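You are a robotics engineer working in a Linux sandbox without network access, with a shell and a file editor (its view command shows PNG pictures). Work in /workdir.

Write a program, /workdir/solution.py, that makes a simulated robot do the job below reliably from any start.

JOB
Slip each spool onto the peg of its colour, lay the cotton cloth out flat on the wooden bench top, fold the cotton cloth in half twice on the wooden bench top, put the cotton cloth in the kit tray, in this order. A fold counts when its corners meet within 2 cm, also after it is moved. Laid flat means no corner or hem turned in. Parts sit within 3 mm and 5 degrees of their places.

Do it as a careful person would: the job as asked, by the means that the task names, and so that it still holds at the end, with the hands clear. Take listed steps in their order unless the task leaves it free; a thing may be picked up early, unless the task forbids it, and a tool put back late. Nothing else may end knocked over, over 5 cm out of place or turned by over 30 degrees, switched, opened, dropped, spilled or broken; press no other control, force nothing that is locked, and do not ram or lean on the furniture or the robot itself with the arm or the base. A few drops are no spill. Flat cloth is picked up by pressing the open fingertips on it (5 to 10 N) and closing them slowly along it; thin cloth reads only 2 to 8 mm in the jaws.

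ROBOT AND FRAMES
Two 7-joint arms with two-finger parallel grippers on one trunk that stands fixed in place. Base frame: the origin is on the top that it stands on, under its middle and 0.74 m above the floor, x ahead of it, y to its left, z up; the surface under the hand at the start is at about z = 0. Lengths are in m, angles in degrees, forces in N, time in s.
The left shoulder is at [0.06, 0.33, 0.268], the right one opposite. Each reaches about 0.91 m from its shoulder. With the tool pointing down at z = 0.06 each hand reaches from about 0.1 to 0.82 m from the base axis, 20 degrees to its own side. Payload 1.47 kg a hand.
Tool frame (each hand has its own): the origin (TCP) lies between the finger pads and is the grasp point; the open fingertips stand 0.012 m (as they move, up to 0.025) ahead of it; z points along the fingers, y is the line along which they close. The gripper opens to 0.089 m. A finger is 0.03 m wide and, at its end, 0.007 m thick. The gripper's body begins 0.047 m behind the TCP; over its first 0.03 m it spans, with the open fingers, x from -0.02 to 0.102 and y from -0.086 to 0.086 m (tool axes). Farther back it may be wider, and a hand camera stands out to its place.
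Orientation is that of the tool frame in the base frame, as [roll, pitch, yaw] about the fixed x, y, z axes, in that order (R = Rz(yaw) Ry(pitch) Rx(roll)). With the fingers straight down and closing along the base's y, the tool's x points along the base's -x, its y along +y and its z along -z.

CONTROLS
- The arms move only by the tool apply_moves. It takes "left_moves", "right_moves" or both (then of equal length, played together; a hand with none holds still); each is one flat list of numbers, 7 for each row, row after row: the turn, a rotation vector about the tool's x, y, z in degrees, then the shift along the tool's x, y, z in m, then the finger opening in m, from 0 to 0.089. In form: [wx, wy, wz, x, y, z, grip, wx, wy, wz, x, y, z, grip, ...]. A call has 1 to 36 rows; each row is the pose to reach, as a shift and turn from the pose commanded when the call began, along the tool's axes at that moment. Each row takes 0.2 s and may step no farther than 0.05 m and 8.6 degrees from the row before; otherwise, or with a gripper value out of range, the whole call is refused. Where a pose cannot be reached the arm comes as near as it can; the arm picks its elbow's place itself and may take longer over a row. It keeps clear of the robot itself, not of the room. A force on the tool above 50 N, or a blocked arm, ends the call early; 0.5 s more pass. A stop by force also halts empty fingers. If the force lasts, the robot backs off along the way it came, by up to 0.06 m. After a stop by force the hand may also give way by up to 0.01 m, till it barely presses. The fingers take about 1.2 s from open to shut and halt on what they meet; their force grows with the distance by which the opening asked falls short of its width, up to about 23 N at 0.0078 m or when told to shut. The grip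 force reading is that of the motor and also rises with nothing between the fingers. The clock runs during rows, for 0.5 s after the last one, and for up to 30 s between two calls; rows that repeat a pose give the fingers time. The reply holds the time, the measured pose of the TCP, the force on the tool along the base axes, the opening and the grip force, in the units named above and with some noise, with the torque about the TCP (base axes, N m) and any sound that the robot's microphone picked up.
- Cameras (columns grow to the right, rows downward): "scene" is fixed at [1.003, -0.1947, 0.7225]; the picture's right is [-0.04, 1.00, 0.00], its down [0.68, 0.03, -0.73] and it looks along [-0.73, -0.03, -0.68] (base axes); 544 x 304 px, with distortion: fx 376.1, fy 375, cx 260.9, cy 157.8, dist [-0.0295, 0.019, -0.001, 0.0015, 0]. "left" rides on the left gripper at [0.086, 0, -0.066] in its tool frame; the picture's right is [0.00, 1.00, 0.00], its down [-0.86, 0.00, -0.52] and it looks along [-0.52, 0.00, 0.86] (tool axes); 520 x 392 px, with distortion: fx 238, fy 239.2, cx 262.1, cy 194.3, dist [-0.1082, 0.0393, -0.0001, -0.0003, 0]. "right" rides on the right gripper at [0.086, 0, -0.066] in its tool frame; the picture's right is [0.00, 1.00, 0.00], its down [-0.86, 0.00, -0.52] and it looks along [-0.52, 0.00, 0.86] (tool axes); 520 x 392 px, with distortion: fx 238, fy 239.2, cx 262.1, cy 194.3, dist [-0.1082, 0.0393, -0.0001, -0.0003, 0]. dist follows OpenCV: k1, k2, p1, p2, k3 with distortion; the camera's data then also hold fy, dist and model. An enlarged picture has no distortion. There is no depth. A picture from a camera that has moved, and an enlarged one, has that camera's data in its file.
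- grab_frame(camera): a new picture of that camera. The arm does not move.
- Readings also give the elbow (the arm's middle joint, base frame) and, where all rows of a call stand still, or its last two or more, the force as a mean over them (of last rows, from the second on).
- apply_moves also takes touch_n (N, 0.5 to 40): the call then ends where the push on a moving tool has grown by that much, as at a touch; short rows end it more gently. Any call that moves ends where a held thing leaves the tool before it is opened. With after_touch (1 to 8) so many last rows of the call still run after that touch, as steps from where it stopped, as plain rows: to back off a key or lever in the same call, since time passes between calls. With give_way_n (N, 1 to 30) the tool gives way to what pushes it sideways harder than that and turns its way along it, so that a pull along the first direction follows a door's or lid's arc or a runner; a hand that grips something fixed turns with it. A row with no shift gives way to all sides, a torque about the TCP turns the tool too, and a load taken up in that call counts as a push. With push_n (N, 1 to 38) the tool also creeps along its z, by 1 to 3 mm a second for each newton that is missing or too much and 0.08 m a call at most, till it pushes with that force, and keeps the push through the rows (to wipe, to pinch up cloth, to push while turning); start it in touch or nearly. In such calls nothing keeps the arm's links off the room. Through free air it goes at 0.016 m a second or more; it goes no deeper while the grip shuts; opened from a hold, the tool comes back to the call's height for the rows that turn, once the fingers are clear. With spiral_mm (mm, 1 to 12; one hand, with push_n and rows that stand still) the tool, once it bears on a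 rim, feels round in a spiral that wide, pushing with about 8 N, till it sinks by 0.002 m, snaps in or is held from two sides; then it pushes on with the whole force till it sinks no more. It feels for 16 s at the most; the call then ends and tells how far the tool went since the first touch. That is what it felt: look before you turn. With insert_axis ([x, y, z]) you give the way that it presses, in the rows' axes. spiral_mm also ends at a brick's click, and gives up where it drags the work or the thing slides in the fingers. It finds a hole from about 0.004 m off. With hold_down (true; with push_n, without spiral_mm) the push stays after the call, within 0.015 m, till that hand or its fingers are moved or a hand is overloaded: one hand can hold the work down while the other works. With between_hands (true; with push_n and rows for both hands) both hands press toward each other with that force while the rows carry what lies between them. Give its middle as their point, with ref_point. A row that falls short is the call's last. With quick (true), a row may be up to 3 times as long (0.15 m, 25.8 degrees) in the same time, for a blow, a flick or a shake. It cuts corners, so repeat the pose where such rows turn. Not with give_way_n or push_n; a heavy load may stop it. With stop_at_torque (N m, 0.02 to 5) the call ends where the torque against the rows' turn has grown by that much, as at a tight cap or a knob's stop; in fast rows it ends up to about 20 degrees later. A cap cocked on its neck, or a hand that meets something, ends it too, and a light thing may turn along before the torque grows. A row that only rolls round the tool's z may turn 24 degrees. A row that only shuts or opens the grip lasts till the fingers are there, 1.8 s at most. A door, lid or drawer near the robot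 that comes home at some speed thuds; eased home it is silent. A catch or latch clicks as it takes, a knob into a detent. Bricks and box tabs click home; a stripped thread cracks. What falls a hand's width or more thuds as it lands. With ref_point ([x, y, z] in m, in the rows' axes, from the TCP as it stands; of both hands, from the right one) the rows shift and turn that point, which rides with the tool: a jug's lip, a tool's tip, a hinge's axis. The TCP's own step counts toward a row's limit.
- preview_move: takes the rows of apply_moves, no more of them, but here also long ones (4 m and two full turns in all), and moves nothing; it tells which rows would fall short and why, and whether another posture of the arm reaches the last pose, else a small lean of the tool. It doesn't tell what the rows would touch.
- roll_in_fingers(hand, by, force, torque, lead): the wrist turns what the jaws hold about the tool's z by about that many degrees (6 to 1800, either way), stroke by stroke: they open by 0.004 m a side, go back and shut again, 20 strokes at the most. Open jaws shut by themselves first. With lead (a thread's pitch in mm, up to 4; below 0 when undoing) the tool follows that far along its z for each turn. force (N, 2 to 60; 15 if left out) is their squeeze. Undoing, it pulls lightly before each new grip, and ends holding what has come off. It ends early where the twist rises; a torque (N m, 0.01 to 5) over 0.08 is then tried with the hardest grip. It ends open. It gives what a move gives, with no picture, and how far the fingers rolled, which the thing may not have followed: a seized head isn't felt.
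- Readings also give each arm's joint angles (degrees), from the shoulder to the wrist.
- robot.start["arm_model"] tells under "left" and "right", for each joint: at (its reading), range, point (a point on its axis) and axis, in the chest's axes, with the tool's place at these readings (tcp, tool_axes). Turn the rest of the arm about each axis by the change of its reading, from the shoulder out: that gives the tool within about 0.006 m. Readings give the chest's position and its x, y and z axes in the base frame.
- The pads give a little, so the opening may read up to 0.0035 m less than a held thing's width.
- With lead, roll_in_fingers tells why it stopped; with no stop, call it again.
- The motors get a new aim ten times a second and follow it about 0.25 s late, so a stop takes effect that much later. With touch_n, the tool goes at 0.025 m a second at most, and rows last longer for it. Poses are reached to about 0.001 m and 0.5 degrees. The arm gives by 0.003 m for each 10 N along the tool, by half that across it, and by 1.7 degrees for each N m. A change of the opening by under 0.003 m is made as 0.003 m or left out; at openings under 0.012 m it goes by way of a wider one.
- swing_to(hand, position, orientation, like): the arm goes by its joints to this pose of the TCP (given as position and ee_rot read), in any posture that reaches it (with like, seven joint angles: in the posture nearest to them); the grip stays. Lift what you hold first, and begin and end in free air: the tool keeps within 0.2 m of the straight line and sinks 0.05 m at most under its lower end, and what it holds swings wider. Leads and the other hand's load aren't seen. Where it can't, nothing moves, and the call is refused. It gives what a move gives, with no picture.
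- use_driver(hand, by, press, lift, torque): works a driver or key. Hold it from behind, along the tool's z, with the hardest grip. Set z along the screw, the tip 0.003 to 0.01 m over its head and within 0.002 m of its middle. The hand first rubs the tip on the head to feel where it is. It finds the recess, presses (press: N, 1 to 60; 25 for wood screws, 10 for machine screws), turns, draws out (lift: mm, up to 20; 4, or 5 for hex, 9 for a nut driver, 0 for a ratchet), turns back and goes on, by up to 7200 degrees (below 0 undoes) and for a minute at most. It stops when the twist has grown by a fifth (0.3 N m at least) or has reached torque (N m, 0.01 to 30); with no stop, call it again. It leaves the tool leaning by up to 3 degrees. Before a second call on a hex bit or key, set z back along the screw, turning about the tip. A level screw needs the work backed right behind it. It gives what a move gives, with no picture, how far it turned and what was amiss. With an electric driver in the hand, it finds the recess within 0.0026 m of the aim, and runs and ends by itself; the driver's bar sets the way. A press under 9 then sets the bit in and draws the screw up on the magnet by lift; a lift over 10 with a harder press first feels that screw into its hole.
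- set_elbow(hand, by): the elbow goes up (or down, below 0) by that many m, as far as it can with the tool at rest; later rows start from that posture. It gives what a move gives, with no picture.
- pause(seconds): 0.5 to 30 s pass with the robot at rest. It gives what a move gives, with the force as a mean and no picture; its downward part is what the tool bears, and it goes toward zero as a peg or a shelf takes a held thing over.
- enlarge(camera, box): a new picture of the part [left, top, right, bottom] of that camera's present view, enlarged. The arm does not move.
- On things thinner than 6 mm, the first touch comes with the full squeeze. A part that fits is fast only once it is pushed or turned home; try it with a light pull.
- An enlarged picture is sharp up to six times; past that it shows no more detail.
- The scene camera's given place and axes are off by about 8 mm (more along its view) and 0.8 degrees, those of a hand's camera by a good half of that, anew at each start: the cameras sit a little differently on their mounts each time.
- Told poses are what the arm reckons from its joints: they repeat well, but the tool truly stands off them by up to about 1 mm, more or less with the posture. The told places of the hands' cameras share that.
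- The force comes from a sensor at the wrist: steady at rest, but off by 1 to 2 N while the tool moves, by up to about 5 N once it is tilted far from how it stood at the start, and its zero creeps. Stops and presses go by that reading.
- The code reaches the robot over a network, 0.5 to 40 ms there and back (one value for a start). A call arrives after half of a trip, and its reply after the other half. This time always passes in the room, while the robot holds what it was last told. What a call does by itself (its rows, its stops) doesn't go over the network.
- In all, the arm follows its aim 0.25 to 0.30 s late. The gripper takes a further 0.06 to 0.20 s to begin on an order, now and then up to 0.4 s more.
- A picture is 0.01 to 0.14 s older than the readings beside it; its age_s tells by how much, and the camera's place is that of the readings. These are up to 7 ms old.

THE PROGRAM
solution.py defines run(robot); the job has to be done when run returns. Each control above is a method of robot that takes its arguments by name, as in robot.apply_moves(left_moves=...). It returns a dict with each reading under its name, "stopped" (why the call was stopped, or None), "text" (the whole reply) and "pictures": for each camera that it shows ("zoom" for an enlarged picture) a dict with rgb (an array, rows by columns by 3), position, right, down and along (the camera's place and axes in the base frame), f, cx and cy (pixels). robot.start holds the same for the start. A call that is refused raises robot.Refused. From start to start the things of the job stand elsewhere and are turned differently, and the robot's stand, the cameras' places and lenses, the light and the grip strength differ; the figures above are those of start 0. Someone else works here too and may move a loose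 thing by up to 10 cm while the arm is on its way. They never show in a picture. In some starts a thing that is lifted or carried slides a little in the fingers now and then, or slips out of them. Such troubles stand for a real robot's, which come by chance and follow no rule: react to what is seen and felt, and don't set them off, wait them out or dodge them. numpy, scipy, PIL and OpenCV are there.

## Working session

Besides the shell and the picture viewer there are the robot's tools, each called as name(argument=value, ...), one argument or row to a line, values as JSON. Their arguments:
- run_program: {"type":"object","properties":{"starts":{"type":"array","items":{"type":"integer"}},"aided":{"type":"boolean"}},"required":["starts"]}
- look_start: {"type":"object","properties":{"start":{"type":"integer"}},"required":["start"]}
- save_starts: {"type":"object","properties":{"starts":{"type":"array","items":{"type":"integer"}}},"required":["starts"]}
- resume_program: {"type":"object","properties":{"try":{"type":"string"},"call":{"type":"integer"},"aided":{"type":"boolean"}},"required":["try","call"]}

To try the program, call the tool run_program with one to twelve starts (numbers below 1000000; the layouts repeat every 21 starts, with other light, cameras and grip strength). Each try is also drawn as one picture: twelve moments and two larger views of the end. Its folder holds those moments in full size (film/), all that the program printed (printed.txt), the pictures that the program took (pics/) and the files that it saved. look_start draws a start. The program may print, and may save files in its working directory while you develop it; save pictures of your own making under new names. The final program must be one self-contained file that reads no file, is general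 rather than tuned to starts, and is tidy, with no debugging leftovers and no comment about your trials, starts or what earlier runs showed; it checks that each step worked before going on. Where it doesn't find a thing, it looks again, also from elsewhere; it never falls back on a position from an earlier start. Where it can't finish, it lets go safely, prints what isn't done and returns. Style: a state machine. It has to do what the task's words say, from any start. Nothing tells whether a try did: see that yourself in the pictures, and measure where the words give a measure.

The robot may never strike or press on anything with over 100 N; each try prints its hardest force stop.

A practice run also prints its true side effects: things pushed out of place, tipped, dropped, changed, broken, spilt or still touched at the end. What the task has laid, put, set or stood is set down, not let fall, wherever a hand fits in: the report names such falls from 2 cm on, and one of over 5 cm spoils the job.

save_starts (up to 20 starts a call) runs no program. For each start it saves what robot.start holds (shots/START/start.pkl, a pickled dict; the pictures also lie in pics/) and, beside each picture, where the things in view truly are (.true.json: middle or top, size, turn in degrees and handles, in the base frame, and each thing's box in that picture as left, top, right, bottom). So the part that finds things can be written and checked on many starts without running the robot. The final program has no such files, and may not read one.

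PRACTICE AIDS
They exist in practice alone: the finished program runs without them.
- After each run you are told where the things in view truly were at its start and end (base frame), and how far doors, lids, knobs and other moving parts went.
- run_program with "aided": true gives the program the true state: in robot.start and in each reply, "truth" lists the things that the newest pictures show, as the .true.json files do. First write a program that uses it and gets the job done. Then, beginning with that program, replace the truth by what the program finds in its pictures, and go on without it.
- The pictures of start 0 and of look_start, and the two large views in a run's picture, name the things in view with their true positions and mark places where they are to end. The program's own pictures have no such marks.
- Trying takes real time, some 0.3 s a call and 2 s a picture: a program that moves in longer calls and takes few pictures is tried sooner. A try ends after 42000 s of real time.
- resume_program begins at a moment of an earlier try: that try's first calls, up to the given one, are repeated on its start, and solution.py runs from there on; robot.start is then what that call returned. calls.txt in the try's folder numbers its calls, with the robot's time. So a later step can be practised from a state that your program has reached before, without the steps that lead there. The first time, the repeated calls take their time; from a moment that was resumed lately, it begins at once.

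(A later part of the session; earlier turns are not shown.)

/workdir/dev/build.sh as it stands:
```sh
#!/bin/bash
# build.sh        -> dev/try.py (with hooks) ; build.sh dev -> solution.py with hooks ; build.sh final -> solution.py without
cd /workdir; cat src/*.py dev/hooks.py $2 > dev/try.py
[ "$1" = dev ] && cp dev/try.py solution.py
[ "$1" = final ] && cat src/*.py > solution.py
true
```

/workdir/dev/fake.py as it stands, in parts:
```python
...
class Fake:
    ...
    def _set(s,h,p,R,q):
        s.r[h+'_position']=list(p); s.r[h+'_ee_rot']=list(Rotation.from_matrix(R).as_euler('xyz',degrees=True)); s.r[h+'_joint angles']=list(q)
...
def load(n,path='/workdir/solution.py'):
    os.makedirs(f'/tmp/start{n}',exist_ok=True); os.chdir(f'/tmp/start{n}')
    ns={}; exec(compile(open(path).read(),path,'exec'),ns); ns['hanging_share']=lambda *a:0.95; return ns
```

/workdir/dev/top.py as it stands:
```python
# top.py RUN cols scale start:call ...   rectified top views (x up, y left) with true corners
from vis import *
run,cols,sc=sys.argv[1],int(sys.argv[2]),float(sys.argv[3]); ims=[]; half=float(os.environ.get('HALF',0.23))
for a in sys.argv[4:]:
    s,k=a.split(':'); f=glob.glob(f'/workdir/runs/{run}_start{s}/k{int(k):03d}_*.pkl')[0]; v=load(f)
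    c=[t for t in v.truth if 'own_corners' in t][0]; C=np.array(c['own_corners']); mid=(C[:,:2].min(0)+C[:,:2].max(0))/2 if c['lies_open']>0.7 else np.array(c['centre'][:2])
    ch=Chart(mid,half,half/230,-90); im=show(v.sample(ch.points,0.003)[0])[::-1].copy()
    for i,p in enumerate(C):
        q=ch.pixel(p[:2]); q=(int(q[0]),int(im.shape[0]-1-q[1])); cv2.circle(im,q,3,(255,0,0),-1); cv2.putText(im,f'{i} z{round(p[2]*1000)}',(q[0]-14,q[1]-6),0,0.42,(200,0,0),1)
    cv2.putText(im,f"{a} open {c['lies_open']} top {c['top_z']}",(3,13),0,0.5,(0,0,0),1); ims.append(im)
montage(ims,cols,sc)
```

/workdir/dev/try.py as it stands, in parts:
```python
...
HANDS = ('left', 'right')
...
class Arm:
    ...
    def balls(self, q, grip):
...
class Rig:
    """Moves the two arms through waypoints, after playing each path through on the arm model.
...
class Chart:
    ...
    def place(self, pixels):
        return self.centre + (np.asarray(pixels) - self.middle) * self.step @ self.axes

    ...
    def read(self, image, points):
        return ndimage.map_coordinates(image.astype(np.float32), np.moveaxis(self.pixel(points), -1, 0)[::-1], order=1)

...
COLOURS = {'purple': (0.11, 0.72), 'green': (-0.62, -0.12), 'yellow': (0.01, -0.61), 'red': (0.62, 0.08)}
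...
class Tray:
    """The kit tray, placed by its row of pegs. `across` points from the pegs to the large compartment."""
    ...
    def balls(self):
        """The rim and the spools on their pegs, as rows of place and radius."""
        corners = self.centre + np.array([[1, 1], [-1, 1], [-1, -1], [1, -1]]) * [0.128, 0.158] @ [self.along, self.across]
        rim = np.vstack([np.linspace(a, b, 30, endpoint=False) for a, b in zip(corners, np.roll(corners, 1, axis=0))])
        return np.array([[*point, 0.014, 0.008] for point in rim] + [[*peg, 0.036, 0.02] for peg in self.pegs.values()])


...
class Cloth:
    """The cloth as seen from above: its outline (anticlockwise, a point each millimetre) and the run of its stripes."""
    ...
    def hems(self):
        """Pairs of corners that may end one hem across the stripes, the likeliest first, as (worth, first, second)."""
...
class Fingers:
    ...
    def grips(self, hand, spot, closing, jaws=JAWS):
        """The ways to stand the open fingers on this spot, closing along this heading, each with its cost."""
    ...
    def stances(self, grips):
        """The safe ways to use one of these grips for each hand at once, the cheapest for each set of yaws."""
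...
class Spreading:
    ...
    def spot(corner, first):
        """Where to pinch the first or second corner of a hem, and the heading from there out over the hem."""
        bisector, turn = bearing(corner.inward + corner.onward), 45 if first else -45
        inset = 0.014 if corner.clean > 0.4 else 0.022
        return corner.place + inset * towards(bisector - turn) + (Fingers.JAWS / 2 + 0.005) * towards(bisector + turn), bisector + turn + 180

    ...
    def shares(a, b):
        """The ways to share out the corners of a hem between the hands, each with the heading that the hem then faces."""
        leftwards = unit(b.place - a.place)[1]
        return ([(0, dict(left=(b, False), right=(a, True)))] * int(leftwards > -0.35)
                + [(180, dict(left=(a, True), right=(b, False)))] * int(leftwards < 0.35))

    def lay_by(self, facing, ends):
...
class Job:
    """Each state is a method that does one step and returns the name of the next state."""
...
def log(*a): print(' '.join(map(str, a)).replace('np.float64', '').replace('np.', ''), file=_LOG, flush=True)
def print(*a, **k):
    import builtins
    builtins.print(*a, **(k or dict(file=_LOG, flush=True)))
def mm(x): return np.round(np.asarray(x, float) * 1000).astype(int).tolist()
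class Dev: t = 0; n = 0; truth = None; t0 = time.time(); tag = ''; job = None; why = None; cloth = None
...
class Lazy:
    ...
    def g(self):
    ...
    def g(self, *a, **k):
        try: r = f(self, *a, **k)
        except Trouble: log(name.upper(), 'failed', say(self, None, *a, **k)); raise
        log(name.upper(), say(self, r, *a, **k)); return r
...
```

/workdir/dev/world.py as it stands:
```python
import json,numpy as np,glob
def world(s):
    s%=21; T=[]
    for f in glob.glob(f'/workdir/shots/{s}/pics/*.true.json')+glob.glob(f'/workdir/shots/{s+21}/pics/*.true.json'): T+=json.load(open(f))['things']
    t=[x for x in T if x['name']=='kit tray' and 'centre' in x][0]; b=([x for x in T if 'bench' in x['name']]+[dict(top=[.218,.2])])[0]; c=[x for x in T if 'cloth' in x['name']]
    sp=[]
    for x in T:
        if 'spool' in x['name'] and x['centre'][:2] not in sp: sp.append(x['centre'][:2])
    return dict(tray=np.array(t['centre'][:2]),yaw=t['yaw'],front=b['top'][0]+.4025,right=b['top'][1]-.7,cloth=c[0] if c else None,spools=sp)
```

View /workdir/dev/v.png

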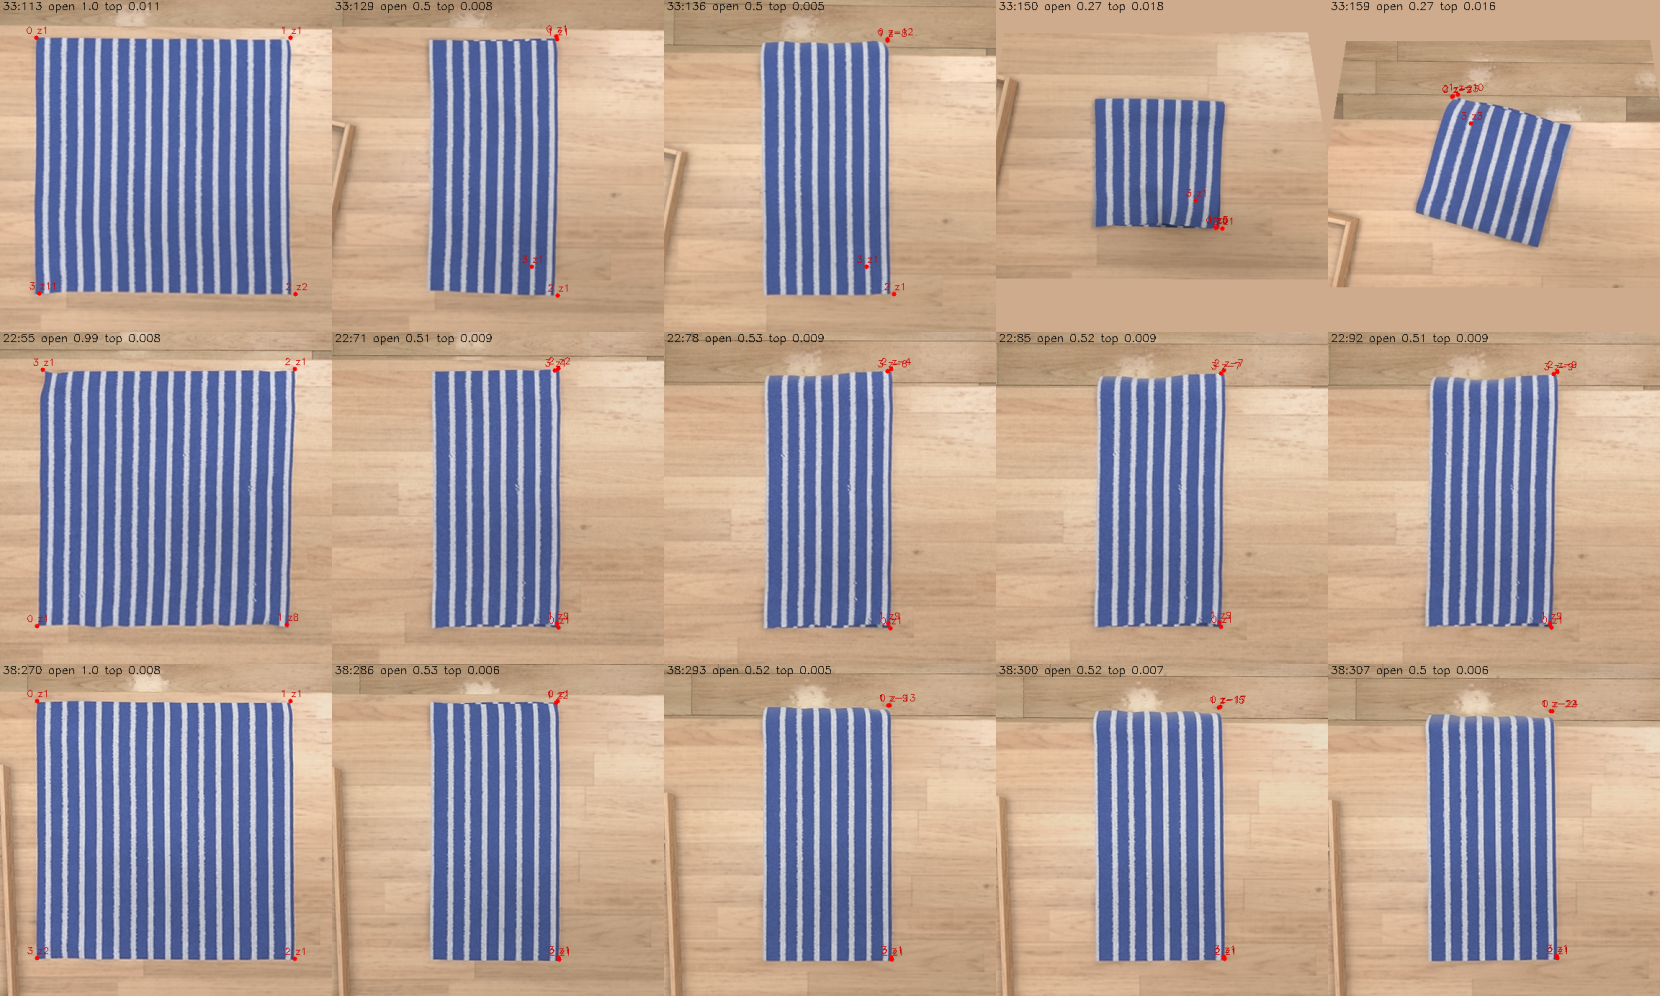

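```bash
cd /workdir; python3 - <<'E'
import glob,re
for d in sorted(glob.glob('runs/0[23]*_start*')):
    try: L=open(d+'/log.txt').read().splitlines()
    except: continue
    last=None
    for i,l in enumerate(L):
        if l.startswith('TRUE'): 
            if last and pend: 
                f=lambda l:eval(l[l.index('[['):l.index(']]')+2])
                a,b=f(last),f(l)
                if float(last.split('open')[1].split()[0])>0.93: print(d[5:],'z',[p[2] for p in a],'left' ,[int(p[1]>sum(q[1] for q in a)/4) for p in a],last.split('open')[1][:6],'->',[p[2] for p in b],l.split('open')[1])
            last=l; pend=False
        if l.startswith('STATE fold_once'): pend=True
E
grep -E "^TRUE" runs/034_start33/log.txt | cut -c1-140 | head -9
cd dev; python3 top.py 034 5 0.72 26:27 26:39 26:53 26:67 26:81 24:22 24:36 24:50 24:59 24:71 27:23 27:37 27:134 36:84 28:115
```

```text
027_start13 z [1, 2, 1, 1] left [1, 0, 0, 1]  1.0 t -> [2, 4, 1, 1]  0.52 top 0.007 spread [8, 361]
027_start13 z [1, 4, 1, 1] left [1, 0, 0, 1]  1.0 t -> [2, 5, 1, 1]  0.52 top 0.006 spread [8, 358]
027_start16 z [1, 3, 9, 2] left [1, 0, 0, 1]  0.99  -> [3, 4, 1, 1]  0.51 top 0.005 spread [14, 359]
027_start16 z [1, 3, 1, 1] left [1, 0, 0, 1]  0.98  -> [1, 1, 2, 2]  0.51 top 0.01 spread [4, 357]
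027_start17 z [1, 5, 1, 7] left [1, 0, 0, 1]  0.99  -> [3, 6, 1, 1]  0.51 top 0.006 spread [7, 359]
027_start23 z [16, 5, 1, 3] left [1, 0, 0, 1]  1.0 t -> [14, 5, 1, 2]  0.51 top 0.014 spread [14, 354]
027_start29 z [1, 1, 1, 1] left [1, 0, 0, 1]  0.98  -> [2, 3, 1, 1]  0.52 top 0.005 spread [8, 363]
027_start7 z [1, 1, 1, 1] left [1, 0, 0, 1]  0.99  -> [3, 2, 1, 2]  0.52 top 0.007 spread [8, 354]
033_start29 z [1, 1, 1, 1] left [1, 0, 0, 1]  0.98  -> [1, 2, 2, 1]  0.5 top 0.008 spread [7, 361]
034_start22 z [1, 8, 1, 1] left [1, 0, 0, 1]  0.99  -> [1, 9, 2, 1]  0.51 top 0.009 spread [10, 360]
034_start23 z [1, 4, 1, 1] left [1, 0, 0, 1]  1.0 t -> [1, 5, 2, 2]  0.49 top 0.008 spread [4, 356]
034_start30 z [5, 7, 1, 1] left [1, 0, 0, 1]  1.0 t -> [1, 8, 1, 1]  0.51 top 0.009 spread [11, 360]
034_start33 z [1, 1, 2, 11] left [1, 0, 0, 1]  1.0 t -> [1, 1, 1, 1]  0.5 top 0.008 spread [54, 360]
034_start38 z [1, 1, 1, 2] left [1, 0, 0, 1]  1.0 t -> [1, 2, 1, 1]  0.53 top 0.006 spread [3, 359]
TRUE inspect0 call 26 [[224, -427, 13], [313, -405, 1], [407, -431, 4], [303, -241, 1]] open 0.24 top 0.077 spread [98, 217]
TRUE hang call 35 [[326, 110, 85], [337, -216, 54], [352, -266, 333], [351, 81, 348]] open 0.08 top 0.373 spread [284, 451]
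TRUE inspect0 call 44 [[356, 122, 1], [318, -220, 9], [629, -265, -36], [618, 81, 3]] open 0.87 top 0.009 spread [317, 475]
TRUE inspect0 call 57 [[294, 124, 1], [255, -222, 9], [605, -271, 1], [574, 75, 1]] open 0.96 top 0.017 spread [347, 503]
TRUE inspect0 call 70 [[270, 125, 1], [231, -224, 9], [581, -270, 1], [549, 68, 1]] open 0.97 top 0.018 spread [340, 503]
TRUE hang call 79 [[343, 86, 334], [333, -271, 340], [357, -276, 48], [320, 62, 63]] open 0.06 top 0.368 spread [293, 462]
TRUE inspect0 call 88 [[634, 86, -69], [631, -260, -88], [367, -294, 4], [349, 55, 19]] open 0.8 top 0.019 spread [300, 470]
TRUE inspect0 call 101 [[619, 71, 1], [626, -282, 0], [271, -295, 3], [265, 59, 14]] open 1.0 top 0.014 spread [354, 505]
TRUE inspect0 call 114 [[607, 65, 1], [607, -288, 1], [251, -295, 2], [252, 61, 11]] open 1.0 top 0.011 spread [355, 506]
```

View /workdir/dev/v.png

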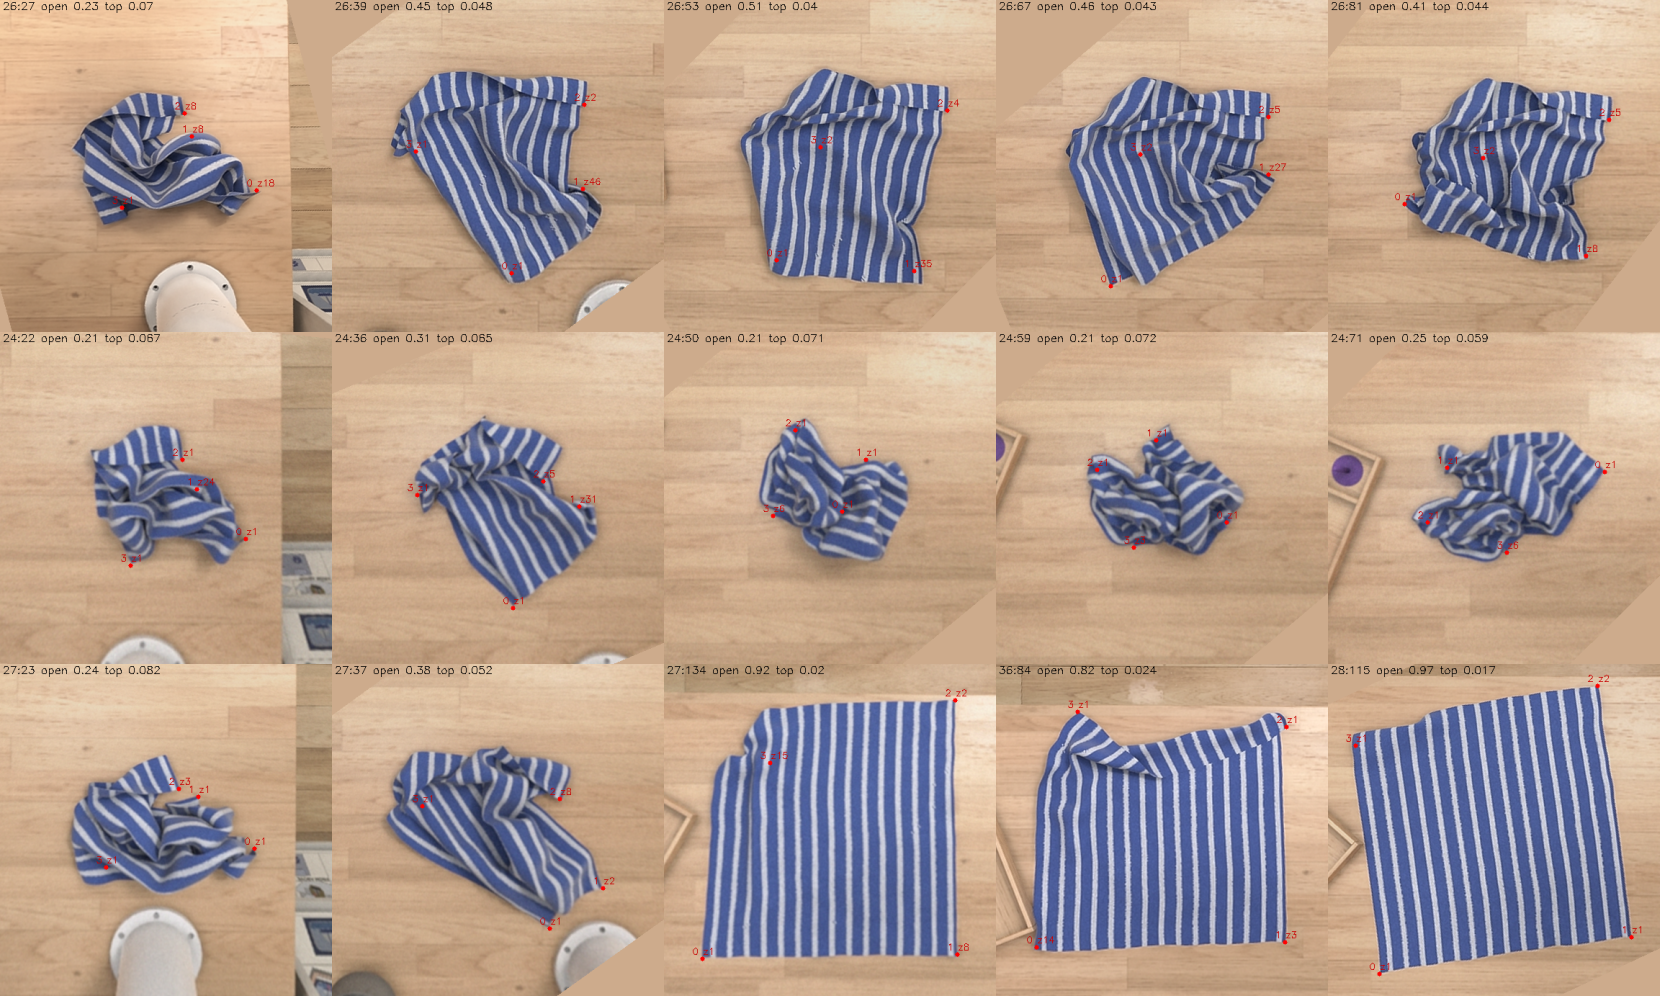

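```bash
cd /workdir
cat > dev/spr2.py <<'E'
# spr2.py run start:call ...  replays the choice of `spread` on saved views
import os; os.environ['OMP_NUM_THREADS']=os.environ['OPENBLAS_NUM_THREADS']='1'
import sys,time; sys.path.insert(0,'/workdir/dev')
from fake import *
import vis
ns=load(8,'/workdir/dev/try.py'); globals().update({k:v for k,v in ns.items() if k not in ("print","__name__")})
def setup(run,s,k):
    n=int(s)%21; f=Fake(n,ns); job=Dev.job=Job(f); rig=job.rig; w=f.w; rig.right_edge=w['right']; rig.front=w['front']
    tray=job.place.tray=Tray(np.array(f.pegs),list(COLOURS),w['tray']-np.mean(f.pegs,0)); rig.things=np.vstack([Rig.POLE,tray.balls()])
    v=vis.load(glob.glob(f'/workdir/runs/{run}_start{s}/k{int(k):03d}_*.pkl')[0]); c=[t for t in v.truth if 'own_corners' in t][0]
    for h in HANDS:
        q=v.r[h+'_joint angles']; f._set(h,v.r[h+'_position'],Rotation.from_euler('xyz',v.r[h+'_ee_rot'],degrees=True).as_matrix(),q)
    rig.now=dict(f.r); cloth=Cloth(v,np.array(c['centre'][:2]),0.35); job.place.cloth_at=cloth.centre; Dev.tag='spread'
    return job,cloth,np.array(c['own_corners'])
if __name__=='__main__':
  for a in sys.argv[2:]:
    job,cloth,C=setup(sys.argv[1],*a.split(':')); sp=job.spreading; rig=job.rig
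    print(a,mm(C[:,:2]))
    for wv,p,q in cloth.hems()[:4]:
        for facing,ends in sp.shares(p,q):
            spots={h:sp.spot(*ends[h]) for h in HANDS}; g={h:job.fingers.grips(h,*spots[h]) for h in HANDS}; Dev.why=None; st=job.fingers.stances(g); why=str(Dev.why)
            saved=copy.deepcopy(rig.robot.r)
            try: r=sp.lay_by(facing,ends)
            except Trouble as e: r=e
            print('  ',round(wv,2),facing,[(mm(spots[h][0]),round(spots[h][1]%360),round(ends[h][0].clean,2),len(g[h])) for h in HANDS],'stances',len(st),why[:40],'->',r,str(Dev.why)[:60])
            rig.robot.r=saved; rig.now=dict(saved)
E
dev/build.sh x; python3 dev/spr2.py 034 26:27 26:39 26:53 24:22 24:36 27:23 27:134 31:26 2>&1 | cut -c1-230
```

```text
26:27 [[219, -426], [294, -336], [326, -326], [195, -239]]
   0.64 0 [([205, -234], 113, 0.11, 10), ([318, -290], 335, 0.02, 10)] stances 2 arms(12, 11)-59 -> False arms(12, 11)-59
   0.63 0 [([205, -234], 113, 0.11, 10), ([299, -342], 121, 0.0, 6)] stances 4 arms(21, 1)-14 -> False arms(21, 1)-14
   0.39 0 [([269, -208], 43, 0.01, 10), ([318, -290], 335, 0.02, 10)] stances 2 arms(21, 19)-32 -> False arms(21, 19)-32
   0.39 0 [([269, -208], 43, 0.01, 10), ([299, -342], 121, 0.0, 6)] stances 4 None -> False None
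26:39 [[130, -182], [247, -280], [364, -282], [299, -48]]
   0.9 0 [([305, -55], 70, 0.0, 10), ([369, -258], 349, 0.34, 10)] stances 4 rack-0 -> True rack-1
   0.74 180 [([146, -178], 208, 0.55, 10), ([221, -267], 237, 0.08, 2)] stances 3 arms(21, 21)-27 -> False arms(21, 21)-27
   0.42 180 [([146, -178], 208, 0.55, 10), ([378, -252], 259, 0.34, 10)] stances 4 None -> True rack-1
   -0.27 0 [([378, -252], 259, 0.34, 8), ([210, -269], 327, 0.08, 2)] stances 0 arms(11, 11)-81 -> False arms(11, 11)-81
   -0.27 180 [([210, -269], 327, 0.08, 10), ([378, -252], 259, 0.34, 10)] stances 4 arms(12, 10)-5 -> False arms(22, 21)-7
26:53 [[180, 33], [165, -157], [388, -203], [337, -27]]
   1.22 180 [([195, 18], 180, 0.38, 10), ([178, -154], 184, 0.74, 4)] stances 2 arms(21, 16)-32 -> False arms(12, 12)-8
   0.65 0 [([408, -33], 326, 0.02, 10), ([392, -177], 354, 0.26, 10)] stances 4 arms(12, 12)-53 -> False arms(12, 12)-53
   0.55 180 [([347, 47], 130, 0.0, 10), ([178, -154], 184, 0.74, 4)] stances 4 rack-19 -> False rack-4
   0.48 0 [([336, 48], 40, 0.0, 5), ([392, -177], 354, 0.26, 10)] stances 2 None -> True rack-7
24:22 [[258, -474], [327, -406], [368, -386], [221, -314]]
   0.76 0 [([260, -332], 120, 0.03, 10), ([378, -357], 0, 0.36, 10)] stances 4 arms(12, 11)-2 -> False arms(12, 11)-2
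   0.76 180 [([378, -357], 0, 0.36, 4), ([260, -332], 120, 0.03, 4)] stances 0 arms(14, 14)-73 -> False arms(14, 14)-73
   0.71 0 [([272, -332], 158, 0.0, 6), ([378, -357], 0, 0.36, 10)] stances 0 arms(34, 30)-3 -> False arms(34, 30)-3
   0.71 180 [([378, -357], 0, 0.36, 4), ([272, -332], 158, 0.0, 4)] stances 0 arms(11, 12)-58 -> False arms(11, 12)-58
   0.63 0 [([298, -306], 64, 0.0, 8), ([378, -357], 0, 0.36, 10)] stances 2 arms(21, 22)-11 -> False arms(21, 22)-11
   0.56 0 [([355, -288], 13, 0.1, 6), ([378, -357], 0, 0.36, 10)] stances 1 arms(20, 21)-14 -> False arms(20, 21)-14
24:36 [[186, -203], [327, -295], [362, -245], [343, -70]]
   1.05 0 [([343, -111], 92, 0.0, 10), ([390, -246], 329, 0.93, 10)] stances 4 None -> False None
   0.98 0 [([353, -102], 32, 0.01, 4), ([390, -246], 329, 0.93, 10)] stances 1 arms(22, 21)-4 -> False arms(22, 21)-4
   0.79 0 [([412, -163], 326, 0.02, 10), ([390, -246], 329, 0.93, 10)] stances 1 arms(22, 17)-45 -> False arms(22, 17)-45
   0.7 0 [([412, -241], 239, 0.93, 8), ([224, -195], 218, 0.46, 4)] stances 4 arms(14, 12)-68 -> False arms(21, 21)-23
   0.7 180 [([224, -195], 218, 0.46, 10), ([412, -241], 239, 0.93, 10)] stances 4 None -> True arms(21, 18)-20
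27:23 [[204, -465], [276, -387], [287, -361], [178, -259]]
   1.04 0 [([185, -255], 107, 0.21, 10), ([303, -340], 21, 0.88, 10)] stances 3 arms(17, 21)-10 -> False arms(17, 21)-10
   0.76 0 [([246, -250], 27, 0.0, 7), ([303, -340], 21, 0.88, 10)] stances 3 arms(34, 21)-34 -> False arms(34, 21)-34
   0.71 0 [([259, -250], 341, 0.0, 10), ([303, -340], 21, 0.88, 10)] stances 3 arms(18, 22)-29 -> False arms(18, 22)-29
   0.56 0 [([185, -255], 107, 0.21, 10), ([297, -322], 292, 0.39, 5)] stances 1 arms(12, 11)-13 -> False arms(12, 11)-13
27:134 [[205, 135], [211, -219], [564, -216], [477, 41]]
   2.05 180 [([237, 121], 178, 0.86, 10), ([240, -204], 181, 0.96, 4)] stances 4 None -> True rack-1
   1.29 0 [([460, 73], 10, 0.0, 10), ([535, -204], 3, 0.72, 10)] stances 4 None -> True None
   1.25 0 [([515, 38], 344, 0.06, 10), ([535, -204], 3, 0.72, 10)] stances 4 None -> True None
   -0.38 0 [([221, 105], 88, 0.86, 10), ([521, 28], 74, 0.06, 10)] stances 4 None -> True None
   -0.38 180 [([521, 28], 74, 0.06, 10), ([221, 105], 88, 0.86, 10)] stances 4 None -> False arms(21, 20)-3
31:26 [[157, -471], [247, -443], [344, -434], [171, -297]]
   1.26 0 [([175, -296], 103, 0.55, 10), ([317, -414], 347, 0.71, 10)] stances 2 arms(21, 1)-10 -> True rwall-8
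   0.81 0 [([258, -296], 1, 0.03, 8), ([317, -414], 347, 0.71, 10)] stances 4 arms(12, 11)-22 -> False arms(12, 11)-22
   0.78 0 [([312, -341], 3, 0.1, 6), ([317, -414], 347, 0.71, 10)] stances 1 arms(20, 21)-14 -> False arms(20, 21)-14
   0.54 0 [([175, -296], 103, 0.55, 10), ([321, -349], 93, 0.1, 3)] stances 1 arms(21, 1)-10 -> False arms(21, 1)-10
   0.54 180 [([321, -349], 93, 0.1, 4), ([175, -296], 103, 0.55, 0)] stances 0 None -> False None
```

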